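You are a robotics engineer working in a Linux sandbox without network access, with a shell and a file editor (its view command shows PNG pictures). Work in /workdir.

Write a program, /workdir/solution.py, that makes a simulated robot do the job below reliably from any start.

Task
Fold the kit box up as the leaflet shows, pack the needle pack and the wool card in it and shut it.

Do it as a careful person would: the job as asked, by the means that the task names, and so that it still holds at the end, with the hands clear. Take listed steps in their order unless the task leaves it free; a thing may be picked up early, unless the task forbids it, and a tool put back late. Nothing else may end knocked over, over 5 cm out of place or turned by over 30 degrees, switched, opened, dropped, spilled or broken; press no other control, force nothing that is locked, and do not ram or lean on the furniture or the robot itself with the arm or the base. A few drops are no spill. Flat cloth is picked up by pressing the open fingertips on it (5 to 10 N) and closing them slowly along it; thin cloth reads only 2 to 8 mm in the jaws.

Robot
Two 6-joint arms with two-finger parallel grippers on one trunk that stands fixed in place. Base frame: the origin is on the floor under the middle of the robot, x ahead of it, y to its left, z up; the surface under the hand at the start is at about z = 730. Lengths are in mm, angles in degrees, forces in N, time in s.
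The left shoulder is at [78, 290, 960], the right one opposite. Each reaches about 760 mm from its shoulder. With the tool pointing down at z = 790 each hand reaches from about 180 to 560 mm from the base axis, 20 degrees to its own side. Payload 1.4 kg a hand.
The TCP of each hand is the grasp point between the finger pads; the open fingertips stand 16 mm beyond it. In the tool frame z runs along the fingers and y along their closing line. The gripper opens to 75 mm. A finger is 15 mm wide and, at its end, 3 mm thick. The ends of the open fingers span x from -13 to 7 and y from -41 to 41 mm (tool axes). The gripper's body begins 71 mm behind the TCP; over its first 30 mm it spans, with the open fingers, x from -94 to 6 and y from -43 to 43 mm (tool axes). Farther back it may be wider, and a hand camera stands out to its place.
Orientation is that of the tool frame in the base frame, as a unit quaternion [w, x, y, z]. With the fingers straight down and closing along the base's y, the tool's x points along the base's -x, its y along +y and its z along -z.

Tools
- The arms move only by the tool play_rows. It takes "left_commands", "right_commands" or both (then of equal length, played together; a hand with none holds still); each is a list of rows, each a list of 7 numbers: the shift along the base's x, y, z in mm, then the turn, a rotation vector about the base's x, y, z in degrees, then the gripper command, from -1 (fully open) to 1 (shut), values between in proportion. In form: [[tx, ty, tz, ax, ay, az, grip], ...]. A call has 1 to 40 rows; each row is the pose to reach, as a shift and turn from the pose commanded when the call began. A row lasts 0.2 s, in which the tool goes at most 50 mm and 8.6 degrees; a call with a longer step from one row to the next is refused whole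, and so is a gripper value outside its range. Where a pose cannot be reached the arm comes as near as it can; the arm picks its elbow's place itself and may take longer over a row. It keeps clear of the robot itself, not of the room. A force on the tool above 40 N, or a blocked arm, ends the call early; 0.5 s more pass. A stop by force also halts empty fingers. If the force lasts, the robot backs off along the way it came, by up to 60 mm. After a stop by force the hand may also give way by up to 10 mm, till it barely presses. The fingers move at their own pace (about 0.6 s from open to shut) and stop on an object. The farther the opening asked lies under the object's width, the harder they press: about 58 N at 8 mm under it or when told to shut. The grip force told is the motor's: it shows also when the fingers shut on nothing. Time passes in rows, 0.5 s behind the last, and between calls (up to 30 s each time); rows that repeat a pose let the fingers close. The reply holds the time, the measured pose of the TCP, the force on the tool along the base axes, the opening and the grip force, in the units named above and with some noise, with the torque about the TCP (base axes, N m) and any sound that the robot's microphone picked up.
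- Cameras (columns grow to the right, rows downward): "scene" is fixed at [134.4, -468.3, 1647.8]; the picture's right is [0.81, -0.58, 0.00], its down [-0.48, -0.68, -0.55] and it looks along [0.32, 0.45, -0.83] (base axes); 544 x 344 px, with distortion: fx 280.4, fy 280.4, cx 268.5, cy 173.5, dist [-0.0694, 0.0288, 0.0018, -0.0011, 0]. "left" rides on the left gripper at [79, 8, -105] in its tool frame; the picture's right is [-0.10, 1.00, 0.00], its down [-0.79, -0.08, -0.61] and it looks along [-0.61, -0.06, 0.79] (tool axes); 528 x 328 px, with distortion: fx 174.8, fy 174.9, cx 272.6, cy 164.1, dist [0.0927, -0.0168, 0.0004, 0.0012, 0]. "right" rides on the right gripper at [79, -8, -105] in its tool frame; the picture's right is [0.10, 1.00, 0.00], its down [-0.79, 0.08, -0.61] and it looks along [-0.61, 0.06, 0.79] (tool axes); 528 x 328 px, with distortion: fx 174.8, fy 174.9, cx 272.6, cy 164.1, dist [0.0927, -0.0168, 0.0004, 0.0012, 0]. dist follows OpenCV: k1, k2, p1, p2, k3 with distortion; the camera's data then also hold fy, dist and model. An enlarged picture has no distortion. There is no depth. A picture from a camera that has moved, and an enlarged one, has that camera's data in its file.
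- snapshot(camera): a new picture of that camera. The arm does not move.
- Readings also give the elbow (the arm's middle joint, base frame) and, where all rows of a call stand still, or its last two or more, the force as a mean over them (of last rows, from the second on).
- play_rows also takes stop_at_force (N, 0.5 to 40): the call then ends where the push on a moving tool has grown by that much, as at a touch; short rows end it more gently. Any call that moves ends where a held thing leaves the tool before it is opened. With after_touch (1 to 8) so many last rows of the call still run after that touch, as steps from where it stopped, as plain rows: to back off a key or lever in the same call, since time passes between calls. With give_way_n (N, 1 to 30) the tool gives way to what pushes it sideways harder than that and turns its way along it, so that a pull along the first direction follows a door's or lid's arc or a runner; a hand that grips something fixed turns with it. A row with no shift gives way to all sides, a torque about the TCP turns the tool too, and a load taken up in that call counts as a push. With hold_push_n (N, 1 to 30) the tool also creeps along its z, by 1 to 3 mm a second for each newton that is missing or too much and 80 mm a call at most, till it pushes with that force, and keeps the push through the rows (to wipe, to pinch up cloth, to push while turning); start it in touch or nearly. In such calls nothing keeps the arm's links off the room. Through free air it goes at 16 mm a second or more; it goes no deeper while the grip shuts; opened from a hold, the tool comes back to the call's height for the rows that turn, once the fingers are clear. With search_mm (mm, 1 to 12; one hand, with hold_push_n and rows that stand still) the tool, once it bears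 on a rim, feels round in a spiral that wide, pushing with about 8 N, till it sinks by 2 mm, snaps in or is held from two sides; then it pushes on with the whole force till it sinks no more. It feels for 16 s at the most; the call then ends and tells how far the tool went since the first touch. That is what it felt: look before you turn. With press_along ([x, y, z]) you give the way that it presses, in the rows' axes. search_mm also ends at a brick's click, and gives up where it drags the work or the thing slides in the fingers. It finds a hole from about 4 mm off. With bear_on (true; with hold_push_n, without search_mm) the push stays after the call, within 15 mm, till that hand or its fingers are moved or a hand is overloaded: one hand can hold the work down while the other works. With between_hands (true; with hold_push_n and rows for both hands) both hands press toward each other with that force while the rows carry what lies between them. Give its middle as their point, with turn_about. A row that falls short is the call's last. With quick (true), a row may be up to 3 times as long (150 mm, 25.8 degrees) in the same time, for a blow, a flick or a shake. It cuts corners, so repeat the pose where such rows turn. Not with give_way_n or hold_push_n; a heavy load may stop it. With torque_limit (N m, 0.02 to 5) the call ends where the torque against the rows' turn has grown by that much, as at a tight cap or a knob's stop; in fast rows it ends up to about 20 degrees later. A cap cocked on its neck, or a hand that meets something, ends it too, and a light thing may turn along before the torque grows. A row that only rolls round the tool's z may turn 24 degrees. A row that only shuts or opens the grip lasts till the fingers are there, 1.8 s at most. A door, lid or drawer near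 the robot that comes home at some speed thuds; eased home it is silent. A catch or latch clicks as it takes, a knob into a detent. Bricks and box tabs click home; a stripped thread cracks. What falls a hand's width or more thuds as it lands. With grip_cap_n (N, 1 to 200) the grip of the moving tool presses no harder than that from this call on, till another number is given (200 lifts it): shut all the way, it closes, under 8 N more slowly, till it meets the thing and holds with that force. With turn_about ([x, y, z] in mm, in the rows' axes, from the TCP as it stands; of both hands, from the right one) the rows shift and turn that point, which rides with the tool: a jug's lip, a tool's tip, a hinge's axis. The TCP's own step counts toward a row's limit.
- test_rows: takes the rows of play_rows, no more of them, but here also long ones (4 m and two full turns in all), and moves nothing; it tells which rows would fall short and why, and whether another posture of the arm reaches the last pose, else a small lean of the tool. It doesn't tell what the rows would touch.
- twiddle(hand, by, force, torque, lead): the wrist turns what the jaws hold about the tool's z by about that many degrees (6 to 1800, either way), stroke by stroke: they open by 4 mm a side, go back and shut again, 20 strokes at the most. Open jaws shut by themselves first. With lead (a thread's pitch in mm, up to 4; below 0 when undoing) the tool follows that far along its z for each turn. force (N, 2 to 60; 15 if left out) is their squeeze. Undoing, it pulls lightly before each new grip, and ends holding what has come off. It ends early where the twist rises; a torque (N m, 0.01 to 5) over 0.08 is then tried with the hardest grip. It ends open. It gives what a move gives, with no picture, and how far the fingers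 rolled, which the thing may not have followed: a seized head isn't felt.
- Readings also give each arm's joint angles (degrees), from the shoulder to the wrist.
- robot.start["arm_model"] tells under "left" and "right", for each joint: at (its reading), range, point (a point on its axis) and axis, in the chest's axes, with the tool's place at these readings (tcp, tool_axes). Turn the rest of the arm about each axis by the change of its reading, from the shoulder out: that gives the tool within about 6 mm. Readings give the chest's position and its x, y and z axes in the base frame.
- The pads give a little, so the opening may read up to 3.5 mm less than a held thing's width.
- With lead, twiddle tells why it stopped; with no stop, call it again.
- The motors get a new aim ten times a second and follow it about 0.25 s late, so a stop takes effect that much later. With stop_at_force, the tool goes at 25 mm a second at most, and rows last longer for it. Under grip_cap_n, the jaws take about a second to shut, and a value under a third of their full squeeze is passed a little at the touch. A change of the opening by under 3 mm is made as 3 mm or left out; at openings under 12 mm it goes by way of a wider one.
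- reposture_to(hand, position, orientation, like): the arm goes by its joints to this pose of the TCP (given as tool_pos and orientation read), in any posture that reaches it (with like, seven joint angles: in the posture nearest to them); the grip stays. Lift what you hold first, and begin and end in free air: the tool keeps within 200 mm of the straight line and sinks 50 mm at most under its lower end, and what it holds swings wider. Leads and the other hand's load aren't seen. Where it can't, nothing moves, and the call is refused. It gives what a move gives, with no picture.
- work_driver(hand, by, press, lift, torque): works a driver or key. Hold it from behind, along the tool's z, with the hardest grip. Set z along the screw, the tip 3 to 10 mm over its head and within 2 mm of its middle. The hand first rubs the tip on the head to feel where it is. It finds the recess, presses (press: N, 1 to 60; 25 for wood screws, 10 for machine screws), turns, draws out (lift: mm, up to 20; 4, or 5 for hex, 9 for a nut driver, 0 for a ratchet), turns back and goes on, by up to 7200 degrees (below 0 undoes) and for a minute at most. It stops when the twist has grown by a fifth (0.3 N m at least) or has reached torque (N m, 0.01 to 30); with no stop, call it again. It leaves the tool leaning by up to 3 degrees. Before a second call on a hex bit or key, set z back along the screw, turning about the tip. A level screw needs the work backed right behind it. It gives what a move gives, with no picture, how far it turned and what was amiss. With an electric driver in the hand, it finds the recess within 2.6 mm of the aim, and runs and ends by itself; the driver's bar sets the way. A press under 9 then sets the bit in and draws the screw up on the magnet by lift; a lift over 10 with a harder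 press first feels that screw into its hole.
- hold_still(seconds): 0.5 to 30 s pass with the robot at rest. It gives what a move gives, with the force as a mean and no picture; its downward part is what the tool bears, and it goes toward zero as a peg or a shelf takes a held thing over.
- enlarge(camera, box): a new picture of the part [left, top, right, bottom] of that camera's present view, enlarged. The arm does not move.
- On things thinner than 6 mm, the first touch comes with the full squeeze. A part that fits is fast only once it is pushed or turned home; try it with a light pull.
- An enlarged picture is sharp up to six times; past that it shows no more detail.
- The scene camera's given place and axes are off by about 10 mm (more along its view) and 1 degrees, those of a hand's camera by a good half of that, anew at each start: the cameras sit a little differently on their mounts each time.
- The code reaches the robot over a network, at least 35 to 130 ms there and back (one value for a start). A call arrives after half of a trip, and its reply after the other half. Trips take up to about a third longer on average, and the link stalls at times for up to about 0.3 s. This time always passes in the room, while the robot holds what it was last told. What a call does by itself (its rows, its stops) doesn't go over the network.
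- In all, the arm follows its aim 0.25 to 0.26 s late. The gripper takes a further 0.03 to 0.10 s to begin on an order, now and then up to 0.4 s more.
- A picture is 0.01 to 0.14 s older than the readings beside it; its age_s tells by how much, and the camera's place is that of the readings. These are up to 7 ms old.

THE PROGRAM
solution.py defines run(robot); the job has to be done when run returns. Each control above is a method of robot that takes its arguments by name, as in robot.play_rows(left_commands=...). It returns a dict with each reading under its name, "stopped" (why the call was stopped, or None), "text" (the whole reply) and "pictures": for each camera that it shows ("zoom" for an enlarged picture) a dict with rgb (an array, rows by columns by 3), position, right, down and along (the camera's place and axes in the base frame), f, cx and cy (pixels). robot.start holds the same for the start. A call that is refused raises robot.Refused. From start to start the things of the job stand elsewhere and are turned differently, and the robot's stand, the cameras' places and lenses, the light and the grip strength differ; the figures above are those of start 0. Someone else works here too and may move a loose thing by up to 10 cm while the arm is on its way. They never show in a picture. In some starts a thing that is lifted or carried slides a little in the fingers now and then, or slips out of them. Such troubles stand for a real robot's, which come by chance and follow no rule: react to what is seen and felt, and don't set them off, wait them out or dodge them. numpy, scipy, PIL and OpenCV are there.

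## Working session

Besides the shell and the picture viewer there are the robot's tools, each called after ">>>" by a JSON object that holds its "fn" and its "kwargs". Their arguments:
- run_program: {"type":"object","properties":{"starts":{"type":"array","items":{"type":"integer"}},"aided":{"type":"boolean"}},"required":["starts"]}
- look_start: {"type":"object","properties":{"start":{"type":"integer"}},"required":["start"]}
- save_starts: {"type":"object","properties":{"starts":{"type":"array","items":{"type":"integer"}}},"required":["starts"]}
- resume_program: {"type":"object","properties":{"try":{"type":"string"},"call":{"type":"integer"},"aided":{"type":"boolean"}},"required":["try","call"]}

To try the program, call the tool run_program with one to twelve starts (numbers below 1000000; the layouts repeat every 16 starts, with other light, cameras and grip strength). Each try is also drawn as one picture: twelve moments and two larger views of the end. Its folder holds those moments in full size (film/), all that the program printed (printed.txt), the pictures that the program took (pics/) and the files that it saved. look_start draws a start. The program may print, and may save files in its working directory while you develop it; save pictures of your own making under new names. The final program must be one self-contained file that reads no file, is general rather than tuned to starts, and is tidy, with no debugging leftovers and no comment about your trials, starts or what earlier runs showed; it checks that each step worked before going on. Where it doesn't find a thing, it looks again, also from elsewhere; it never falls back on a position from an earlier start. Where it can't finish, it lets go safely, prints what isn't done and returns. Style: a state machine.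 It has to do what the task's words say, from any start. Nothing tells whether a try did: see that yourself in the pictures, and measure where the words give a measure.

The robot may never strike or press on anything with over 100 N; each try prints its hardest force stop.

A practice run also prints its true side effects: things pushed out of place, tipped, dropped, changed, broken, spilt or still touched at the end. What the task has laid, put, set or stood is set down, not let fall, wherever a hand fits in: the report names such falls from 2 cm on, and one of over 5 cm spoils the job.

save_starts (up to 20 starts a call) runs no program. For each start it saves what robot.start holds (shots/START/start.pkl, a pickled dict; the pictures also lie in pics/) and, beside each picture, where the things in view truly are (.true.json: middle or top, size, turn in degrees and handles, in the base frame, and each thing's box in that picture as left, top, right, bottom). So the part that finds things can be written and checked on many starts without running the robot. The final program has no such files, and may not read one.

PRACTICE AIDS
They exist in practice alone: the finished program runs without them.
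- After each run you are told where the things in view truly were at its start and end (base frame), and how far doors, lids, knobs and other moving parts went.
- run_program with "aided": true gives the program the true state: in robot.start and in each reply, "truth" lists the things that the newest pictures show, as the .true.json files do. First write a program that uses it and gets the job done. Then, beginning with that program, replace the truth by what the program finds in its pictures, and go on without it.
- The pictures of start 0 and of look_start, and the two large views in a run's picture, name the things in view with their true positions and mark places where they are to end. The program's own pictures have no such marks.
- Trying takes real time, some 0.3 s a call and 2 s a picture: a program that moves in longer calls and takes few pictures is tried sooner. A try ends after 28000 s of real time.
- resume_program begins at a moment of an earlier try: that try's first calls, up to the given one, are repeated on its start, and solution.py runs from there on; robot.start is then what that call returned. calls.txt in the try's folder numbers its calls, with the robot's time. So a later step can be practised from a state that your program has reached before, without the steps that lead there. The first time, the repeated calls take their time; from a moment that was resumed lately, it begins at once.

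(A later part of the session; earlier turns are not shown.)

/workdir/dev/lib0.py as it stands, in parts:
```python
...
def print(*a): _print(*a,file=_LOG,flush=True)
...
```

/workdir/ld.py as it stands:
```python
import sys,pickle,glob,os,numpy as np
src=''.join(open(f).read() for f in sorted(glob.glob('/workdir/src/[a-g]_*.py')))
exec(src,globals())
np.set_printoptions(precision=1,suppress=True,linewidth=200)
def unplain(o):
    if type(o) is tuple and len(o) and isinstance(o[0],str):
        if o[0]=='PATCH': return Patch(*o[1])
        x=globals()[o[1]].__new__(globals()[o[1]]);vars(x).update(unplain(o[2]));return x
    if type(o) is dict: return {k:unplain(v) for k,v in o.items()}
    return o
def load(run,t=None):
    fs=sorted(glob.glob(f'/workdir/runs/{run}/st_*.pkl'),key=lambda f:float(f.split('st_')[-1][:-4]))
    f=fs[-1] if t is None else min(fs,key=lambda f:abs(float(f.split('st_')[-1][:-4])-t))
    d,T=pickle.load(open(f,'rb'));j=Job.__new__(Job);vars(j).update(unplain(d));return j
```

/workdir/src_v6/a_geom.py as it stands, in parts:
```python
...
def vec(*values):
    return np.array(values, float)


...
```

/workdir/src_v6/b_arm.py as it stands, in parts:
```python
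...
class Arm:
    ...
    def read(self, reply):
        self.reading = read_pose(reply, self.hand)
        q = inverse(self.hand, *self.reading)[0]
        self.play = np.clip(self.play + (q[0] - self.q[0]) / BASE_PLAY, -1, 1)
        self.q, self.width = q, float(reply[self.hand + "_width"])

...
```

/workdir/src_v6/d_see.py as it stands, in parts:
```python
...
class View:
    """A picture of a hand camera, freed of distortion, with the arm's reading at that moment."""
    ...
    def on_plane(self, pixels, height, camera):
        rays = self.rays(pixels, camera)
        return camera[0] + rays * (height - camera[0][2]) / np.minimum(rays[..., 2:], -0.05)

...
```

View /tmp/inside.png

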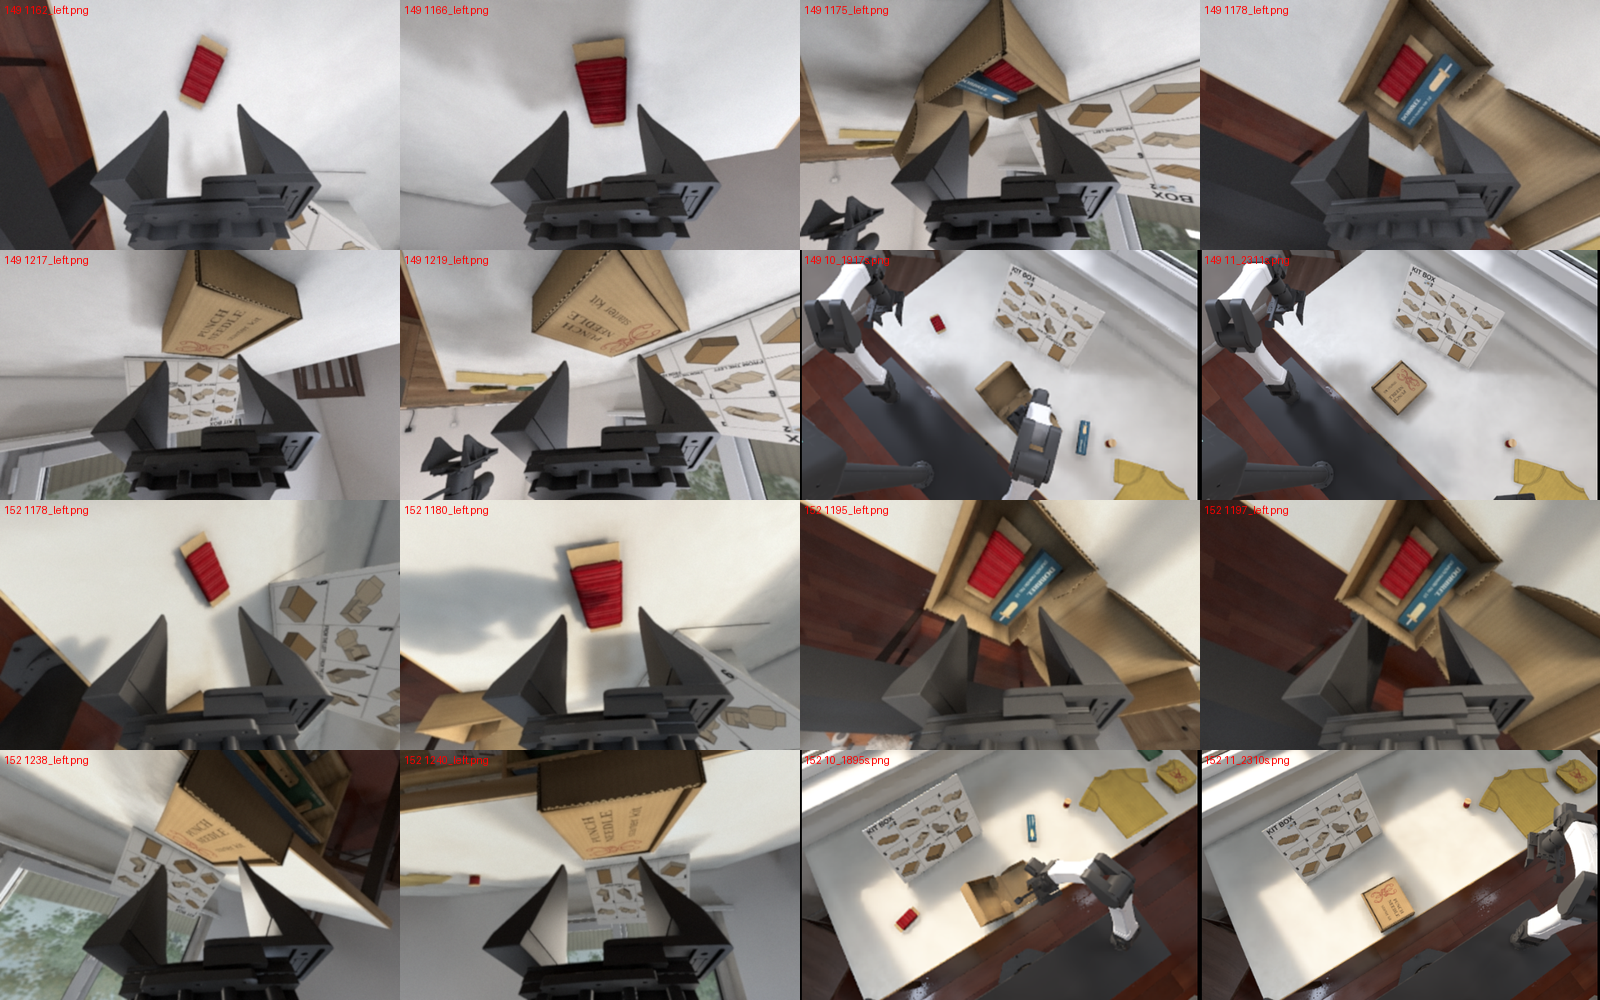

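>>> {"fn": "run_program", "kwargs": {"starts": [160,161,162,163,168,172,176,177,178,179]}}

```text
start 160: the program ran to its end; ended at 2346 s after 1139 calls; force stops 1, the hardest at 50 N; side effects: none; picture: runs/117_start160/film.png
truly, at the start (base frame, mm): kit box middle [518.0, 38.0, 731.0], turned 3.0 degrees; needle pack middle [576.0, -267.0, 740.0], turned -43.0 degrees; kit box inside top [518.0, 39.0, 733.0], turned 3.0 degrees; wool card middle [592.0, 423.0, 739.0], turned 131.0 degrees; kit box left back ear middle [401.0, 133.0, 731.0], turned to 0.0 degrees (shut 90.0, open 0.0); kit box left lid wing middle [406.0, 235.0, 731.0], turned to 0.0 degrees (shut 90.0, open 0.0); kit box left side middle [406.0, 32.0, 731.0], turned to -0.0 degrees (shut 90.0, open 0.0); kit box lid middle [508.0, 237.0, 731.0], turned to 0.0 degrees (shut 90.0, open 0.0); kit box back wall middle [513.0, 140.0, 731.0], turned to -0.0 degrees (shut 90.0, open 0.0); kit box lid flap middle [503.0, 329.0, 731.0], turned to 0.0 degrees (shut 90.0, open 0.0); kit box left front ear middle [412.0, -71.0, 731.0], turned to -0.0 degrees (shut 90.0, open 0.0); kit box right lid wing middle [609.0, 245.0, 731.0], turned to 0.0 degrees (shut 90.0, open 0.0); kit box right back ear middle [625.0, 145.0, 731.0], turned to 0.0 degrees (shut 90.0, open 0.0); kit box front wall middle [523.0, -65.0, 731.0], turned to -0.0 degrees (shut 90.0, open 0.0); kit box right side middle [630.0, 43.0, 731.0], turned to -0.0 degrees (shut 90.0, open 0.0); kit box wall top middle [525.0, -93.0, 731.0], turned to -0.0 degrees (shut 90.0, open 0.0)
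truly, at the end (base frame, mm): kit box middle [416.0, -25.0, 731.0], turned 3.0 degrees; needle pack middle [415.0, 13.0, 743.0], turned 1.0 degrees; kit box inside top [416.0, -23.0, 733.0], turned 3.0 degrees; wool card middle [419.0, -43.0, 742.0], turned -177.0 degrees; thread reel middle [627.0, -540.0, 751.0], turned -90.0 degrees; kit box left front ear middle [362.0, -101.0, 757.0], turned to 89.6 degrees (shut 90.0, open 0.0); kit box wall top middle [419.0, -98.0, 783.0], turned to 89.1 degrees (shut 90.0, open 0.0)
truly, parts that move: kit box left back ear turns from 90 (shut) to 0 (open) degrees: 0 at the start, -43.6 to 161.8 on the way, 89.9 at the end; kit box left lid wing turns from 90 (shut) to 0 (open) degrees: 0 at the start, 0 to 163 on the way, 94.8 at the end; kit box left side turns from 90 (shut) to 0 (open) degrees: -0 at the start, -0 to 153.2 on the way, 89.7 at the end; kit box lid turns from 90 (shut) to 0 (open) degrees: 0 at the start, -0.6 to 94.7 on the way, 94.3 at the end; kit box back wall turns from 90 (shut) to 0 (open) degrees: -0 at the start, -3.1 to 90.6 on the way, 87.7 at the end; kit box lid flap turns from 90 (shut) to 0 (open) degrees: 0 at the start, -9.3 to 138.3 on the way, 85.4 at the end; kit box left front ear turns from 90 (shut) to 0 (open) degrees: -0 at the start, -43.2 to 157.1 on the way, 89.6 at the end; kit box right lid wing turns from 90 (shut) to 0 (open) degrees: 0 at the start, 0 to 165.3 on the way, 92.8 at the end
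While folding the sides up: the robot stopped a move.
While folding the sides up: the robot stopped a move.
While folding the wings and the flap of the lid: the robot stopped a move.
While folding the wings and the flap of the lid: the robot stopped a move.
The box is folded, packed and shut.

start 161: the program ran to its end; ended at 2382 s after 1160 calls; force stops 0; side effects: none; picture: runs/117_start161/film.png
truly, at the start (base frame, mm): kit box middle [404.0, 8.0, 731.0], turned 32.0 degrees; needle pack middle [506.0, -290.0, 740.0], turned -146.0 degrees; kit box inside top [403.0, 10.0, 733.0], turned 32.0 degrees; wool card middle [445.0, 330.0, 739.0], turned -92.0 degrees; kit box lid middle [299.0, 177.0, 731.0], turned to 0.0 degrees (shut 90.0, open 0.0); kit box right lid wing middle [383.0, 234.0, 731.0], turned to 0.0 degrees (shut 90.0, open 0.0); kit box back wall middle [350.0, 95.0, 731.0], turned to 0.0 degrees (shut 90.0, open 0.0); kit box right back ear middle [445.0, 154.0, 731.0], turned to 0.0 degrees (shut 90.0, open 0.0); kit box lid flap middle [250.0, 256.0, 731.0], turned to 0.0 degrees (shut 90.0, open 0.0); kit box left lid wing middle [211.0, 127.0, 731.0], turned to 0.0 degrees (shut 90.0, open 0.0); kit box left back ear middle [255.0, 35.0, 731.0], turned to 0.0 degrees (shut 90.0, open 0.0); kit box right side middle [499.0, 67.0, 731.0], turned to 0.0 degrees (shut 90.0, open 0.0); kit box left side middle [309.0, -51.0, 731.0], turned to -0.0 degrees (shut 90.0, open 0.0); kit box left front ear middle [363.0, -138.0, 731.0], turned to -0.0 degrees (shut 90.0, open 0.0); kit box front wall middle [458.0, -79.0, 731.0], turned to -0.0 degrees (shut 90.0, open 0.0); kit box right front ear middle [553.0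, -20.0, 731.0], turned to -0.0 degrees (shut 90.0, open 0.0)
truly, at the end (base frame, mm): kit box middle [394.0, -39.0, 731.0], turned 6.0 degrees; needle pack middle [391.0, -2.0, 743.0], turned -175.0 degrees; kit box inside top [394.0, -38.0, 733.0], turned 6.0 degrees; wool card middle [387.0, -59.0, 742.0], turned -174.0 degrees; thread reel middle [527.0, -540.0, 751.0], turned -90.0 degrees; kit box wall top middle [402.0, -112.0, 783.0], turned to 90.3 degrees (shut 90.0, open 0.0); yellow t-shirt middle [415.0, -810.0, 732.0], its own corners (two of the hem, then the upper outer ends) [[233.0, -945.0, 732.0], [233.0, -676.0, 735.0], [503.0, -601.0, 733.0], [503.0, -1019.0, 733.0]], the middle of its top edge [576.0, -810.0, 732.0], 100% lying open; kit box front wall middle [403.0, -116.0, 757.0], turned to 89.4 degrees (shut 90.0, open 0.0); kit box inner wall middle [402.0, -109.0, 757.0], turned to 88.9 degrees (shut 90.0, open 0.0); kit box lid flap middle [401.0, -104.0, 762.0], turned to 87.5 degrees (shut 90.0, open 0.0)
truly, parts that move: kit box lid turns from 90 (shut) to 0 (open) degrees: 0 at the start, -1 to 94.3 on the way, 92.2 at the end; kit box right lid wing turns from 90 (shut) to 0 (open) degrees: 0 at the start, 0 to 154.4 on the way, 87.9 at the end; kit box back wall turns from 90 (shut) to 0 (open) degrees: 0 at the start, -2.4 to 90.6 on the way, 87.6 at the end; kit box right back ear turns from 90 (shut) to 0 (open) degrees: 0 at the start, -39.8 to 161.1 on the way, 90.5 at the end; kit box lid flap turns from 90 (shut) to 0 (open) degrees: 0 at the start, -11.1 to 125.1 on the way, 87.5 at the end; kit box left lid wing turns from 90 (shut) to 0 (open) degrees: 0 at the start, 0 to 167.5 on the way, 97.6 at the end; kit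 box left back ear turns from 90 (shut) to 0 (open) degrees: 0 at the start, -59.6 to 161.4 on the way, 90.6 at the end; kit box right side turns from 90 (shut) to 0 (open) degrees: 0 at the start, 0 to 152.1 on the way, 89.7 at the end
The box is folded, packed and shut.

start 162: the program ran to its end; ended at 2287 s after 1125 calls; force stops 1, the hardest at 40 N; side effects: none; picture: runs/117_start162/film.png
truly, at the start (base frame, mm): kit box middle [402.0, -105.0, 731.0], turned 17.0 degrees; needle pack middle [501.0, -377.0, 740.0], turned -116.0 degrees; kit box inside top [402.0, -104.0, 733.0], turned 17.0 degrees; wool card middle [514.0, 271.0, 739.0], turned -162.0 degrees; kit box left front ear middle [326.0, -237.0, 731.0], turned to -0.0 degrees (shut 90.0, open 0.0); kit box left side middle [295.0, -139.0, 731.0], turned to -0.0 degrees (shut 90.0, open 0.0); kit box front wall middle [433.0, -203.0, 731.0], turned to -0.0 degrees (shut 90.0, open 0.0); kit box wall top middle [442.0, -230.0, 731.0], turned to -0.0 degrees (shut 90.0, open 0.0); kit box inner wall middle [450.0, -258.0, 731.0], turned to -0.0 degrees (shut 90.0, open 0.0); kit box left back ear middle [265.0, -42.0, 731.0], turned to 0.0 degrees (shut 90.0, open 0.0); kit box back wall middle [372.0, -8.0, 731.0], turned to -0.0 degrees (shut 90.0, open 0.0); kit box right front ear middle [540.0, -170.0, 731.0], turned to -0.0 degrees (shut 90.0, open 0.0); kit box lid flap middle [315.0, 173.0, 731.0], turned to 0.0 degrees (shut 90.0, open 0.0); kit box right side middle [509.0, -72.0, 731.0], turned to -0.0 degrees (shut 90.0, open 0.0); kit box left lid wing middle [245.0, 57.0, 731.0], turned to 0.0 degrees (shut 90.0, open 0.0); kit box right back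 ear middle [479.0, 25.0, 731.0], turned to 0.0 degrees (shut 90.0, open 0.0)
truly, at the end (base frame, mm): kit box middle [388.0, -50.0, 731.0], turned 3.0 degrees; needle pack middle [391.0, -11.0, 743.0], turned 2.0 degrees; kit box inside top [388.0, -48.0, 733.0], turned 3.0 degrees; wool card middle [387.0, -67.0, 742.0], turned -177.0 degrees; thread reel middle [527.0, -640.0, 751.0], turned -90.0 degrees; kit box left front ear middle [334.0, -125.0, 757.0], turned to 89.6 degrees (shut 90.0, open 0.0); kit box wall top middle [391.0, -123.0, 782.0], turned to 90.9 degrees (shut 90.0, open 0.0); kit box front wall middle [391.0, -126.0, 757.0], turned to 89.4 degrees (shut 90.0, open 0.0); kit box inner wall middle [391.0, -119.0, 757.0], turned to 88.3 degrees (shut 90.0, open 0.0); kit box lid flap middle [391.0, -115.0, 755.0], turned to 84.8 degrees (shut 90.0, open 0.0)
truly, parts that move: kit box left front ear turns from 90 (shut) to 0 (open) degrees: -0 at the start, -50.7 to 156.7 on the way, 89.6 at the end; kit box left side turns from 90 (shut) to 0 (open) degrees: -0 at the start, -0 to 155.6 on the way, 89.7 at the end; kit box front wall turns from 90 (shut) to 0 (open) degrees: -0 at the start, -3.2 to 90.5 on the way, 89.4 at the end; kit box wall top turns from 90 (shut) to 0 (open) degrees: -0 at the start, -0.8 to 97.9 on the way, 90.9 at the end; kit box inner wall turns from 90 (shut) to 0 (open) degrees: -0 at the start, -0 to 110.3 on the way, 88.3 at the end; kit box left back ear turns from 90 (shut) to 0 (open) degrees: 0 at the start, -51 to 161.6 on the way, 89.5 at the end; kit box back wall turns from 90 (shut) to 0 (open) degrees: -0 at the start, -2.6 to 90.6 on the way, 87.7 at the end; kit box right front ear turns from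 90 (shut) to 0 (open) degrees: -0 at the start, -45.6 to 155.8 on the way, 89.6 at the end
While folding the sides up: the robot stopped a move.
While folding the back wall up: the robot stopped a move.
While folding the wings and the flap of the lid: the robot stopped a move.
While folding the wings and the flap of the lid: the robot stopped a move.
The box is folded, packed and shut.

start 163: the program ran to its end; ended at 2421 s after 1234 calls; force stops 3, the hardest at 40 N; side effects: none; picture: runs/117_start163/film.png
truly, at the start (base frame, mm): kit box middle [504.0, -41.0, 731.0], turned 141.0 degrees; needle pack middle [508.0, -380.0, 740.0], turned -32.0 degrees; kit box inside top [503.0, -42.0, 733.0], turned 141.0 degrees; wool card middle [542.0, 315.0, 739.0], turned 175.0 degrees; kit box lid middle [380.0, -196.0, 731.0], turned to 0.0 degrees (shut 90.0, open 0.0); kit box right lid wing middle [298.0, -135.0, 731.0], turned to 0.0 degrees (shut 90.0, open 0.0); kit box lid flap middle [322.0, -268.0, 731.0], turned to 0.0 degrees (shut 90.0, open 0.0); kit box back wall middle [440.0, -121.0, 731.0], turned to 0.0 degrees (shut 90.0, open 0.0); kit box right back ear middle [353.0, -50.0, 731.0], turned to 0.0 degrees (shut 90.0, open 0.0); kit box left lid wing middle [457.0, -262.0, 731.0], turned to 0.0 degrees (shut 90.0, open 0.0); kit box left back ear middle [528.0, -190.0, 731.0], turned to 0.0 degrees (shut 90.0, open 0.0); kit box right side middle [417.0, 29.0, 731.0], turned to -0.0 degrees (shut 90.0, open 0.0); kit box left side middle [592.0, -111.0, 731.0], turned to 0.0 degrees (shut 90.0, open 0.0); kit box front wall middle [568.0, 39.0, 731.0], turned to -0.0 degrees (shut 90.0, open 0.0); kit box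 right front ear middle [481.0, 109.0, 731.0], turned to -0.0 degrees (shut 90.0, open 0.0); kit box wall top middle [586.0, 61.0, 731.0], turned to -0.0 degrees (shut 90.0, open 0.0)
truly, at the end (base frame, mm): kit box middle [415.0, 21.0, 731.0], turned 178.0 degrees; kit box inside top [415.0, 19.0, 733.0], turned 178.0 degrees; thread reel middle [627.0, -590.0, 751.0], turned -90.0 degrees
truly, parts that move: kit box lid turns from 90 (shut) to 0 (open) degrees: 0 at the start, -0.6 to 94.9 on the way, 94.9 at the end; kit box right lid wing turns from 90 (shut) to 0 (open) degrees: 0 at the start, 0 to 164.5 on the way, 95.4 at the end; kit box lid flap turns from 90 (shut) to 0 (open) degrees: 0 at the start, -8.4 to 119.8 on the way, 84.8 at the end; kit box back wall turns from 90 (shut) to 0 (open) degrees: 0 at the start, -0.9 to 90.6 on the way, 87.7 at the end; kit box right back ear turns from 90 (shut) to 0 (open) degrees: 0 at the start, -51.3 to 161.5 on the way, 89.5 at the end; kit box left lid wing turns from 90 (shut) to 0 (open) degrees: 0 at the start, 0 to 160.3 on the way, 91.6 at the end; kit box left back ear turns from 90 (shut) to 0 (open) degrees: 0 at the start, -39.1 to 162.2 on the way, 89.6 at the end; kit box right side turns from 90 (shut) to 0 (open) degrees: -0 at the start, -0 to 155.7 on the way, 89.7 at the end
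While folding the sides up: the robot stopped a move.
While folding the sides up: the robot stopped a move.
While folding the sides up: the robot stopped a move.
While folding the sides up: the robot stopped a move.
The box is folded, packed and shut.

start 168: the program ran to its end; ended at 2274 s after 1139 calls; force stops 0; side effects: none; picture: runs/117_start168/film.png
truly, at the start (base frame, mm): kit box middle [512.0, 70.0, 731.0], turned -173.0 degrees; needle pack middle [659.0, -326.0, 740.0], turned 150.0 degrees; kit box inside top [512.0, 68.0, 733.0], turned -173.0 degrees; wool card middle [578.0, 352.0, 739.0], turned -74.0 degrees; kit box right lid wing middle [434.0, -143.0, 731.0], turned to 0.0 degrees (shut 90.0, open 0.0); kit box lid flap middle [545.0, -220.0, 731.0], turned to 0.0 degrees (shut 90.0, open 0.0); kit box inner wall middle [493.0, 228.0, 731.0], turned to -0.0 degrees (shut 90.0, open 0.0)
truly, at the end (base frame, mm): kit box inside top [453.0, 21.0, 733.0], turned 178.0 degrees
truly, parts that move: kit box right lid wing turns from 90 (shut) to 0 (open) degrees: 0 at the start, 0 to 165.5 on the way, 96.2 at the end; kit box lid flap turns from 90 (shut) to 0 (open) degrees: 0 at the start, -10.5 to 130.1 on the way, 84.9 at the end; kit box inner wall turns from 90 (shut) to 0 (open) degrees: -0 at the start, -0 to 111.1 on the way, 88.8 at the end; kit box right front ear turns from 90 (shut) to 0 (open) degrees: -0 at the start, -47.1 to 156.4 on the way, 89.6 at the end; kit box right side turns from 90 (shut) to 0 (open) degrees: -0 at the start, -0 to 154.5 on the way, 89.7 at the end; kit box wall top turns from 90 (shut) to 0 (open) degrees: -0 at the start, -1.7 to 97.5 on the way, 90.4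 at the end; kit box front wall turns from 90 (shut) to 0 (open) degrees: -0 at the start, -1.5 to 90.6 on the way, 89.4 at the end; kit box right back ear turns from 90 (shut) to 0 (open) degrees: 0 at the start, -47.4 to 161.5 on the way, 89.5 at the end
While folding the sides up: the robot stopped a move.
While folding the sides up: the robot stopped a move.
While folding the wings and the flap of the lid: the robot stopped a move.
While folding the wings and the flap of the lid: the robot stopped a move.
The box is folded, packed and shut.

start 172: the program ran to its end; ended at 2307 s after 1105 calls; force stops 0; side effects: none; picture: runs/117_start172/film.png
truly, at the start (base frame, mm): kit box middle [426.0, 23.0, 731.0], turned 11.0 degrees; needle pack middle [486.0, -282.0, 740.0], turned 149.0 degrees; kit box inside top [426.0, 24.0, 733.0], turned 11.0 degrees; wool card middle [454.0, 383.0, 739.0], turned 6.0 degrees; kit box lid middle [388.0, 218.0, 731.0], turned to 0.0 degrees (shut 90.0, open 0.0); kit box back wall middle [406.0, 123.0, 731.0], turned to -0.0 degrees (shut 90.0, open 0.0); kit box left lid wing middle [288.0, 202.0, 731.0], turned to 0.0 degrees (shut 90.0, open 0.0); kit box left back ear middle [296.0, 101.0, 731.0], turned to 0.0 degrees (shut 90.0, open 0.0); kit box lid flap middle [370.0, 309.0, 731.0], turned to 0.0 degrees (shut 90.0, open 0.0); kit box right lid wing middle [487.0, 241.0, 731.0], turned to 0.0 degrees (shut 90.0, open 0.0); kit box right back ear middle [516.0, 144.0, 731.0], turned to 0.0 degrees (shut 90.0, open 0.0); kit box left side middle [316.0, 1.0, 731.0], turned to -0.0 degrees (shut 90.0, open 0.0); thread reel middle [577.0, -540.0, 751.0], turned -90.0 degrees; kit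 box right side middle [536.0, 44.0, 731.0], turned to -0.0 degrees (shut 90.0, open 0.0); kit box front wall middle [445.0, -78.0, 731.0], turned to -0.0 degrees (shut 90.0, open 0.0); kit box left front ear middle [335.0, -99.0, 731.0], turned to -0.0 degrees (shut 90.0, open 0.0)
truly, at the end (base frame, mm): kit box middle [401.0, -75.0, 731.0], turned 1.0 degrees; needle pack middle [401.0, -39.0, 743.0], turned 180.0 degrees; kit box inside top [401.0, -74.0, 733.0], turned 1.0 degrees; wool card middle [413.0, -74.0, 754.0], turned 0.0 degrees; thread reel middle [577.0, -540.0, 751.0], turned -90.0 degrees; kit box left front ear middle [345.0, -150.0, 757.0], turned to 89.6 degrees (shut 90.0, open 0.0); kit box wall top middle [402.0, -149.0, 782.0], turned to 90.9 degrees (shut 90.0, open 0.0); kit box front wall middle [402.0, -152.0, 757.0], turned to 89.4 degrees (shut 90.0, open 0.0); kit box inner wall middle [402.0, -145.0, 757.0], turned to 88.3 degrees (shut 90.0, open 0.0); kit box lid flap middle [402.0, -141.0, 761.0], turned to 87.1 degrees (shut 90.0, open 0.0)
truly, parts that move: kit box lid turns from 90 (shut) to 0 (open) degrees: 0 at the start, -2.3 to 94.9 on the way, 92.6 at the end; kit box back wall turns from 90 (shut) to 0 (open) degrees: -0 at the start, -1.5 to 90.6 on the way, 87.5 at the end; kit box left lid wing turns from 90 (shut) to 0 (open) degrees: 0 at the start, 0 to 151.7 on the way, 88 at the end; kit box left back ear turns from 90 (shut) to 0 (open) degrees: 0 at the start, -50.9 to 161.6 on the way, 89.6 at the end; kit box lid flap turns from 90 (shut) to 0 (open) degrees: 0 at the start, -8.7 to 148.2 on the way, 87.1 at the end; kit box right lid wing turns from 90 (shut) to 0 (open) degrees: 0 at the start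, 0 to 164.6 on the way, 93.1 at the end; kit box right back ear turns from 90 (shut) to 0 (open) degrees: 0 at the start, -35.7 to 158.8 on the way, 89.4 at the end; kit box left side turns from 90 (shut) to 0 (open) degrees: -0 at the start, -0 to 155.5 on the way, 89.8 at the end
While folding the wings and the flap of the lid: the robot stopped a move.
While folding the wings and the flap of the lid: the robot stopped a move.
The box is folded, packed and shut.

start 176: the program ran to its end; ended at 2311 s after 1153 calls; force stops 0; side effects: none; picture: runs/117_start176/film.png
truly, at the start (base frame, mm): kit box middle [518.0, 38.0, 731.0], turned 3.0 degrees; needle pack middle [576.0, -267.0, 740.0], turned -43.0 degrees; kit box inside top [518.0, 39.0, 733.0], turned 3.0 degrees; wool card middle [592.0, 423.0, 739.0], turned 131.0 degrees; kit box left back ear middle [401.0, 133.0, 731.0], turned to 0.0 degrees (shut 90.0, open 0.0); kit box left lid wing middle [406.0, 235.0, 731.0], turned to 0.0 degrees (shut 90.0, open 0.0); kit box left side middle [406.0, 32.0, 731.0], turned to -0.0 degrees (shut 90.0, open 0.0); kit box back wall middle [513.0, 140.0, 731.0], turned to -0.0 degrees (shut 90.0, open 0.0); kit box lid middle [508.0, 237.0, 731.0], turned to 0.0 degrees (shut 90.0, open 0.0); kit box lid flap middle [503.0, 329.0, 731.0], turned to 0.0 degrees (shut 90.0, open 0.0); kit box left front ear middle [412.0, -71.0, 731.0], turned to -0.0 degrees (shut 90.0, open 0.0); thread reel middle [627.0, -540.0, 751.0], turned -90.0 degrees; kit box right lid wing middle [609.0, 245.0, 731.0], turned to 0.0 degrees (shut 90.0, open 0.0); kit box front wall middle [523.0, -65.0, 731.0], turned to -0.0 degrees (shut 90.0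, open 0.0); kit box right back ear middle [625.0, 145.0, 731.0], turned to 0.0 degrees (shut 90.0, open 0.0)
truly, at the end (base frame, mm): kit box middle [413.0, -29.0, 731.0], turned 4.0 degrees; needle pack middle [406.0, 6.0, 743.0], turned 2.0 degrees; kit box inside top [413.0, -27.0, 733.0], turned 4.0 degrees; wool card middle [423.0, -49.0, 742.0], turned -176.0 degrees; thread reel middle [627.0, -540.0, 751.0], turned -90.0 degrees; kit box left front ear middle [360.0, -106.0, 757.0], turned to 89.6 degrees (shut 90.0, open 0.0); kit box wall top middle [417.0, -102.0, 783.0], turned to 89.7 degrees (shut 90.0, open 0.0)
truly, parts that move: kit box left back ear turns from 90 (shut) to 0 (open) degrees: 0 at the start, -45.9 to 161.9 on the way, 89.5 at the end; kit box left lid wing turns from 90 (shut) to 0 (open) degrees: 0 at the start, 0 to 166 on the way, 96.4 at the end; kit box left side turns from 90 (shut) to 0 (open) degrees: -0 at the start, -0 to 153.9 on the way, 89.7 at the end; kit box back wall turns from 90 (shut) to 0 (open) degrees: -0 at the start, -1.5 to 90.6 on the way, 87.7 at the end; kit box lid turns from 90 (shut) to 0 (open) degrees: 0 at the start, -1 to 94.8 on the way, 94.5 at the end; kit box lid flap turns from 90 (shut) to 0 (open) degrees: 0 at the start, -9.3 to 138.8 on the way, 85.3 at the end; kit box left front ear turns from 90 (shut) to 0 (open) degrees: -0 at the start, -45.5 to 156.9 on the way, 89.6 at the end; kit box right lid wing turns from 90 (shut) to 0 (open) degrees: 0 at the start, 0 to 154.5 on the way, 88 at the end
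While folding the sides up: the robot stopped a move.
While folding the sides up: the robot stopped a move.
While folding the wings and the flap of the lid: the robot stopped a move.
The box is folded, packed and shut.

start 177: the program ran to its end; ended at 2275 s after 1114 calls; force stops 1, the hardest at 40 N; side effects: none; picture: runs/117_start177/film.png
truly, at the start (base frame, mm): kit box middle [404.0, 8.0, 731.0], turned 32.0 degrees; needle pack middle [506.0, -290.0, 740.0], turned -146.0 degrees; kit box inside top [403.0, 10.0, 733.0], turned 32.0 degrees; wool card middle [445.0, 330.0, 739.0], turned -92.0 degrees; kit box lid flap middle [250.0, 256.0, 731.0], turned to 0.0 degrees (shut 90.0, open 0.0); kit box right lid wing middle [383.0, 234.0, 731.0], turned to 0.0 degrees (shut 90.0, open 0.0); thread reel middle [527.0, -540.0, 751.0], turned -90.0 degrees; kit box lid middle [299.0, 177.0, 731.0], turned to 0.0 degrees (shut 90.0, open 0.0); kit box left lid wing middle [211.0, 127.0, 731.0], turned to 0.0 degrees (shut 90.0, open 0.0); kit box left front ear middle [363.0, -138.0, 731.0], turned to -0.0 degrees (shut 90.0, open 0.0); kit box right back ear middle [445.0, 154.0, 731.0], turned to 0.0 degrees (shut 90.0, open 0.0)
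truly, at the end (base frame, mm): kit box middle [392.0, -24.0, 731.0], turned 4.0 degrees; needle pack middle [389.0, 8.0, 743.0], turned -176.0 degrees; wool card middle [394.0, -47.0, 742.0], turned 5.0 degrees; thread reel middle [527.0, -540.0, 751.0], turned -90.0 degrees; yellow t-shirt middle [415.0, -810.0, 732.0], its own corners (two of the hem, then the upper outer ends) [[233.0, -945.0, 732.0], [233.0, -676.0, 735.0], [503.0, -601.0, 733.0], [503.0, -1019.0, 733.0]], the middle of its top edge [576.0, -810.0, 732.0], 100% lying open; kit box wall top middle [398.0, -97.0, 783.0], turned to 89.3 degrees (shut 90.0, open 0.0); kit box front wall middle [398.0, -101.0, 757.0], turned to 89.4 degrees (shut 90.0, open 0.0)
truly, parts that move: kit box lid flap turns from 90 (shut) to 0 (open) degrees: 0 at the start, -9.6 to 126.8 on the way, 86.2 at the end; kit box right lid wing turns from 90 (shut) to 0 (open) degrees: 0 at the start, 0 to 162.9 on the way, 93.4 at the end; kit box lid turns from 90 (shut) to 0 (open) degrees: 0 at the start, -0.7 to 94.4 on the way, 93.5 at the end; kit box left lid wing turns from 90 (shut) to 0 (open) degrees: 0 at the start, 0 to 154.6 on the way, 88.7 at the end; kit box left front ear turns from 90 (shut) to 0 (open) degrees: -0 at the start, -47.2 to 156.6 on the way, 89.6 at the end; kit box right back ear turns from 90 (shut) to 0 (open) degrees: 0 at the start, -32.2 to 158.5 on the way, 90 at the end; kit box back wall turns from 90 (shut) to 0 (open) degrees: 0 at the start, -1.1 to 90.6 on the way, 87.7 at the end; kit box left back ear turns from 90 (shut) to 0 (open) degrees: 0 at the start, -47.5 to 162 on the way, 89.8 at the end
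While folding the back wall up: the robot stopped a move.
The box is folded, packed and shut.

start 178: the program ran to its end; ended at 2428 s after 1181 calls; force stops 0; side effects: none; picture: runs/117_start178/film.png
truly, at the start (base frame, mm): kit box middle [402.0, -105.0, 731.0], turned 17.0 degrees; needle pack middle [501.0, -377.0, 740.0], turned -116.0 degrees; kit box inside top [402.0, -104.0, 733.0], turned 17.0 degrees; wool card middle [514.0, 271.0, 739.0], turned -162.0 degrees; kit box inner wall middle [450.0, -258.0, 731.0], turned to -0.0 degrees (shut 90.0, open 0.0); kit box left front ear middle [326.0, -237.0, 731.0], turned to -0.0 degrees (shut 90.0, open 0.0); kit box wall top middle [442.0, -230.0, 731.0], turned to -0.0 degrees (shut 90.0, open 0.0); kit box front wall middle [433.0, -203.0, 731.0], turned to -0.0 degrees (shut 90.0, open 0.0); kit box left side middle [295.0, -139.0, 731.0], turned to -0.0 degrees (shut 90.0, open 0.0); kit box right front ear middle [540.0, -170.0, 731.0], turned to -0.0 degrees (shut 90.0, open 0.0); kit box right side middle [509.0, -72.0, 731.0], turned to -0.0 degrees (shut 90.0, open 0.0); kit box left back ear middle [265.0, -42.0, 731.0], turned to 0.0 degrees (shut 90.0, open 0.0); kit box back wall middle [372.0, -8.0, 731.0], turned to -0.0 degrees (shut 90.0, open 0.0); kit box lid flap middle [315.0, 173.0, 731.0], turned to 0.0 degrees (shut 90.0, open 0.0); kit box right back ear middle [479.0, 25.0, 731.0], turned to 0.0 degrees (shut 90.0, open 0.0); box leaflet middle [727.0, -103.0, 863.0], turned -74.0 degrees
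truly, at the end (base frame, mm): kit box middle [395.0, -53.0, 731.0], turned 4.0 degrees; needle pack middle [391.0, -13.0, 743.0], turned 5.0 degrees; kit box inside top [395.0, -51.0, 733.0], turned 4.0 degrees; wool card middle [399.0, -68.0, 742.0], turned -175.0 degrees; thread reel middle [527.0, -640.0, 751.0], turned -90.0 degrees; kit box wall top middle [400.0, -126.0, 782.0], turned to 92.2 degrees (shut 90.0, open 0.0); kit box front wall middle [400.0, -130.0, 757.0], turned to 89.5 degrees (shut 90.0, open 0.0); kit box inner wall middle [400.0, -123.0, 757.0], turned to 87.0 degrees (shut 90.0, open 0.0); kit box lid flap middle [400.0, -118.0, 758.0], turned to 86.0 degrees (shut 90.0, open 0.0)
truly, parts that move: kit box inner wall turns from 90 (shut) to 0 (open) degrees: -0 at the start, -0 to 108.7 on the way, 87 at the end; kit box left front ear turns from 90 (shut) to 0 (open) degrees: -0 at the start, -54.7 to 156.5 on the way, 89.6 at the end; kit box wall top turns from 90 (shut) to 0 (open) degrees: -0 at the start, -2 to 97.8 on the way, 92.2 at the end; kit box front wall turns from 90 (shut) to 0 (open) degrees: -0 at the start, -3.5 to 90.6 on the way, 89.5 at the end; kit box left side turns from 90 (shut) to 0 (open) degrees: -0 at the start, -0 to 156.9 on the way, 90 at the end; kit box right front ear turns from 90 (shut) to 0 (open) degrees: -0 at the start, -35.9 to 155.9 on the way, 89.6 at the end; kit box right side turns from 90 (shut) to 0 (open) degrees: -0 at the start, -0 to 151.1 on the way, 89.7 at the end; kit box left back ear turns from 90 (shut) to 0 (open) degrees: 0 at the start, -55 to 162.2 on the way, 89.5 at the end
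While folding the sides up: the robot stopped a move.
While folding the wings and the flap of the lid: the robot stopped a move.
While folding the wings and the flap of the lid: the robot stopped a move.
While folding the wings and the flap of the lid: the robot stopped a move.
While folding the wings and the flap of the lid: the robot stopped a move.
The box is folded, packed and shut.

start 179: the program ran to its end; ended at 2412 s after 1177 calls; force stops 2, the hardest at 40 N; side effects: none; picture: runs/117_start179/film.png
truly, at the start (base frame, mm): kit box middle [504.0, -41.0, 731.0], turned 141.0 degrees; needle pack middle [508.0, -380.0, 740.0], turned -32.0 degrees; kit box inside top [503.0, -42.0, 733.0], turned 141.0 degrees; wool card middle [542.0, 315.0, 739.0], turned 175.0 degrees; kit box right lid wing middle [298.0, -135.0, 731.0], turned to 0.0 degrees (shut 90.0, open 0.0); kit box lid middle [380.0, -196.0, 731.0], turned to 0.0 degrees (shut 90.0, open 0.0); kit box right back ear middle [353.0, -50.0, 731.0], turned to 0.0 degrees (shut 90.0, open 0.0); kit box lid flap middle [322.0, -268.0, 731.0], turned to 0.0 degrees (shut 90.0, open 0.0); kit box back wall middle [440.0, -121.0, 731.0], turned to 0.0 degrees (shut 90.0, open 0.0); kit box left lid wing middle [457.0, -262.0, 731.0], turned to 0.0 degrees (shut 90.0, open 0.0); kit box right side middle [417.0, 29.0, 731.0], turned to -0.0 degrees (shut 90.0, open 0.0); kit box left back ear middle [528.0, -190.0, 731.0], turned to 0.0 degrees (shut 90.0, open 0.0); kit box left side middle [592.0, -111.0, 731.0], turned to 0.0 degrees (shut 90.0, open 0.0); kit box right front ear middle [481.0, 109.0, 731.0], turned to -0.0 degrees (shut 90.0, open 0.0);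 kit box front wall middle [568.0, 39.0, 731.0], turned to -0.0 degrees (shut 90.0, open 0.0); kit box wall top middle [586.0, 61.0, 731.0], turned to -0.0 degrees (shut 90.0, open 0.0)
truly, at the end (base frame, mm): kit box inside top [414.0, 16.0, 733.0], turned 176.0 degrees; thread reel middle [627.0, -590.0, 751.0], turned -90.0 degrees
truly, parts that move: kit box right lid wing turns from 90 (shut) to 0 (open) degrees: 0 at the start, 0 to 166.4 on the way, 97.1 at the end; kit box lid turns from 90 (shut) to 0 (open) degrees: 0 at the start, -0.8 to 94.6 on the way, 94 at the end; kit box right back ear turns from 90 (shut) to 0 (open) degrees: 0 at the start, -43 to 161.6 on the way, 90.2 at the end; kit box lid flap turns from 90 (shut) to 0 (open) degrees: 0 at the start, -10.1 to 153.4 on the way, 85.7 at the end; kit box back wall turns from 90 (shut) to 0 (open) degrees: 0 at the start, -1.3 to 90.6 on the way, 87.7 at the end; kit box left lid wing turns from 90 (shut) to 0 (open) degrees: 0 at the start, 0 to 164.1 on the way, 93.9 at the end; kit box right side turns from 90 (shut) to 0 (open) degrees: -0 at the start, -0 to 153.1 on the way, 89.7 at the end; kit box left back ear turns from 90 (shut) to 0 (open) degrees: 0 at the start, -47.2 to 159.5 on the way, 90.2 at the end
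While folding the sides up: the robot stopped a move.
While folding the sides up: the robot stopped a move.
The box is folded, packed and shut.
```

```bash
cd /workdir; cat > /tmp/m.py <<'E'
from PIL import Image,ImageDraw
import glob
def pics(n): return sorted(glob.glob(f'/workdir/runs/117_start{n}/pics/*_left.png')+glob.glob(f'/workdir/runs/117_start{n}/pics/*_right.png'),key=lambda f:int(f.split('/')[-1].split('_')[0]))
W=Image.new('RGB',(1584,984))
for i,p in enumerate(pics(172)[-13:-4]):
    im=Image.open(p).convert('RGB').resize((528,328));ImageDraw.Draw(im).text((4,4),p.split("/")[-1],fill='red');W.paste(im,(528*(i%3),328*(i//3)))
W.save('/tmp/p172.png')
W=Image.new('RGB',(1600,750))
L=[(n,sorted(glob.glob(f'/workdir/runs/117_start{n}/film/*'))[-1]) for n in (160,161,162,163,168,172,176,177,178,179)]
for i,(n,p) in enumerate(L):
    im=Image.open(p).convert('RGB').resize((400,250),Image.LANCZOS);ImageDraw.Draw(im).text((4,4),str(n),fill='red');W.paste(im,(400*(i%4),250*(i//4)))
W.save('/tmp/ends.png')
E
python3 /tmp/m.py; tail -n 90 runs/117_start172/calls.txt | head -50 | awk '{printf "%s:%s:%s ", $1,$2,$4}'
```

```text
1016:2133.4:play_rows 1017:2134.2:play_rows 1018:2134.4:snapshot 1019:2135.7:play_rows 1020:2136.5:play_rows 1021:2138.6:play_rows 1022:2142.0:play_rows 1023:2142.9:play_rows 1024:2144.1:play_rows 1025:2145.3:play_rows 1026:2146.5:play_rows 1027:2151.0:play_rows 1028:2151.2:snapshot 1029:2156.2:play_rows 1030:2158.8:play_rows 1031:2159.9:play_rows 1032:2164.6:play_rows 1033:2164.7:snapshot 1034:2169.5:play_rows 1035:2174.3:play_rows 1036:2177.1:play_rows 1037:2177.2:snapshot 1038:2180.1:play_rows 1039:2180.2:snapshot 1040:2185.3:play_rows 1041:2189.1:play_rows 1042:2189.9:play_rows 1043:2190.1:snapshot 1044:2191.4:play_rows 1045:2192.3:play_rows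 1046:2193.2:play_rows 1047:2194.0:play_rows 1048:2194.9:play_rows 1049:2196.9:play_rows 1050:2201.6:play_rows 1051:2202.4:play_rows 1052:2204.1:play_rows 1053:2205.1:play_rows 1054:2206.4:play_rows 1055:2209.4:play_rows 1056:2209.5:snapshot 1057:2214.6:play_rows 1058:2217.3:play_rows 1059:2221.8:play_rows 1060:2221.9:snapshot 1061:2229.9:play_rows 1062:2231.1:play_rows 1063:2238.2:play_rows 1064:2239.3:play_rows 1065:2240.3:play_rows 
```

View /tmp/p172.png

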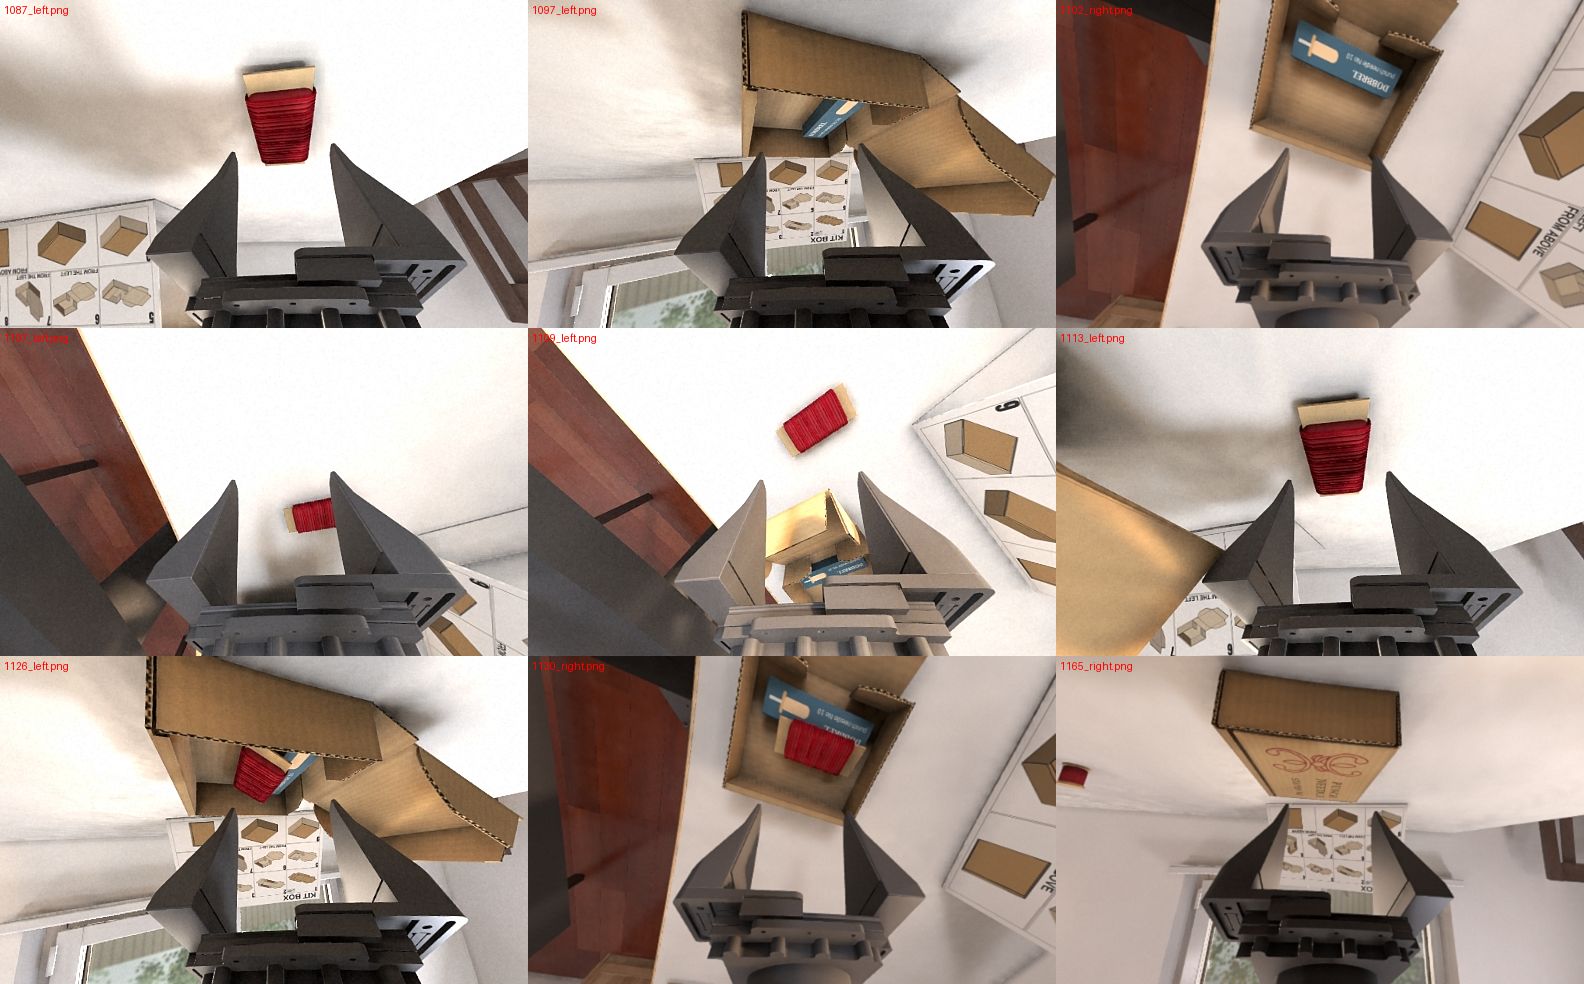

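View /tmp/ends.png

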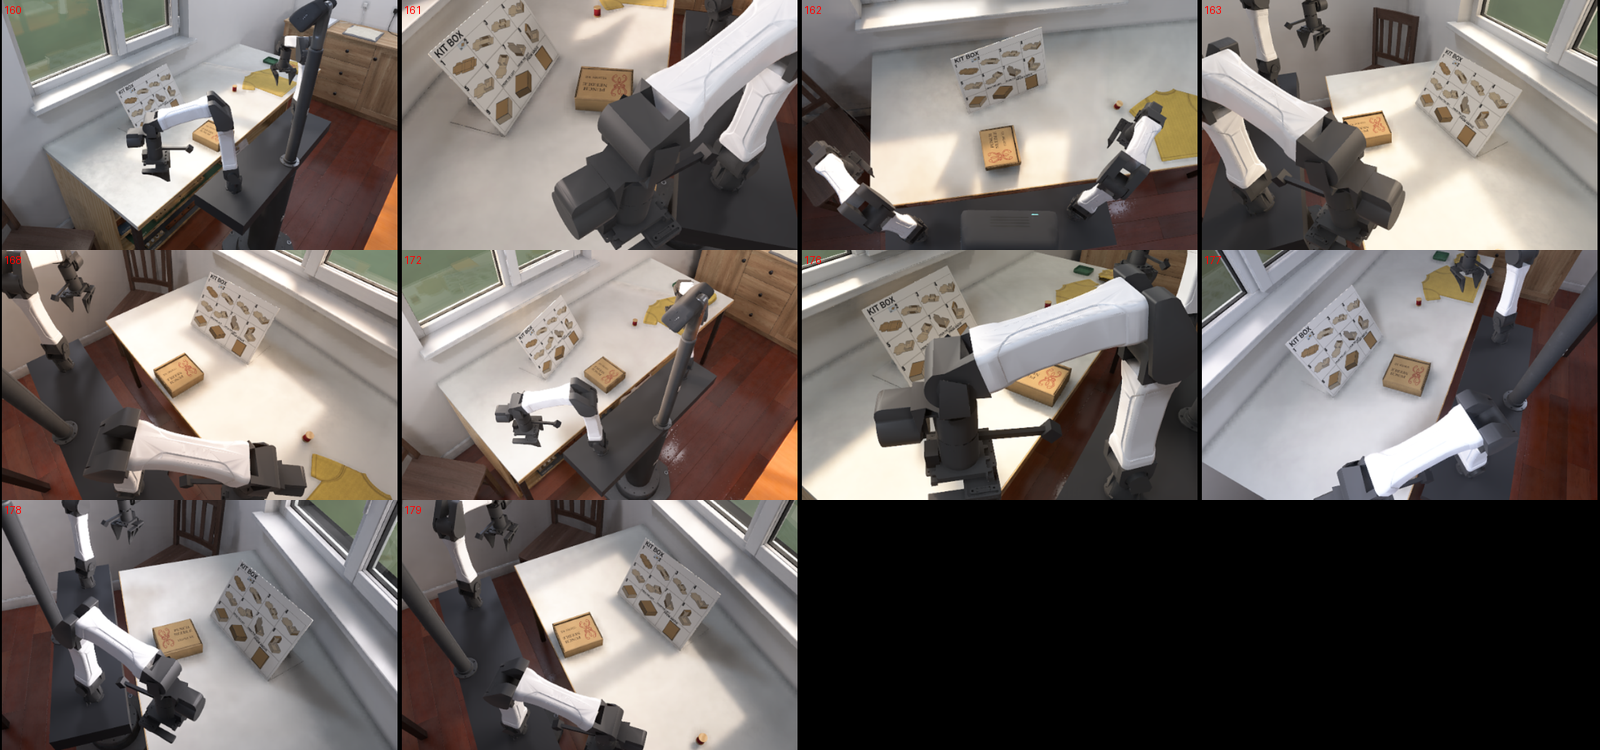

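```bash
cd /workdir; cat > /tmp/a.py <<'E'
exec(open('/workdir/ld.py').read())
import json
from PIL import Image
d='/workdir/runs/117_start172/pics/'
for n in ('1102_right','1130_right','1097_left','1126_left'):
    p=json.load(open(d+n+'.json'));print(n,{k:(np.round(v,2).tolist() if k in('position','along') else None) for k,v in p.items() if k in('position','along')})
    v=View.__new__(View);v.f=p['f'];v.centre=vec(p['cx'],p['cy'])
    rgb=np.array(Image.open(d+n+'.png').convert('RGB')).astype('f4')
    if 'right' in n:
        cam=(vec(*p['position']),np.column_stack([p[a] for a in('right','down','along')]))
        r,g,b=np.moveaxis(rgb,2,0);m=(b>r*1.15)&(g>r*1.1)&(g>50)
        m[:,:200]=0;m[:,420:]=0;m[140:]=0
        pts=np.float32(np.argwhere(m)[:,::-1])
        K=vec((p['f'],0,p['cx']),(0,p['fy'],p['cy']),(0,0,1))
        u=cv2.undistortPoints(pts[:,None],K,vec(*p['dist']))[:,0]*v.f+v.centre
        P=v.on_plane(u,753,cam);print('  needle pack x',np.percentile(P[:,0],(1,99)),'y',np.percentile(P[:,1],(1,99)))
E
python3 /tmp/a.py
```

```text
1102_right {'position': [400.1, -61.8, 986.7], 'along': [0.18, -0.35, -0.92]}
  needle pack x [349.5 471.6] y [-45.7  -9.2]
1130_right {'position': [390.7, -90.4, 985.9], 'along': [0.16, -0.36, -0.92]}
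  needle pack x [339.8 461.2] y [-74.  -40.3]
1097_left {'position': [223.1, -128.9, 861.0], 'along': [0.9, 0.37, -0.24]}
1126_left {'position': [220.6, -126.3, 856.6], 'along': [0.9, 0.36, -0.24]}
```

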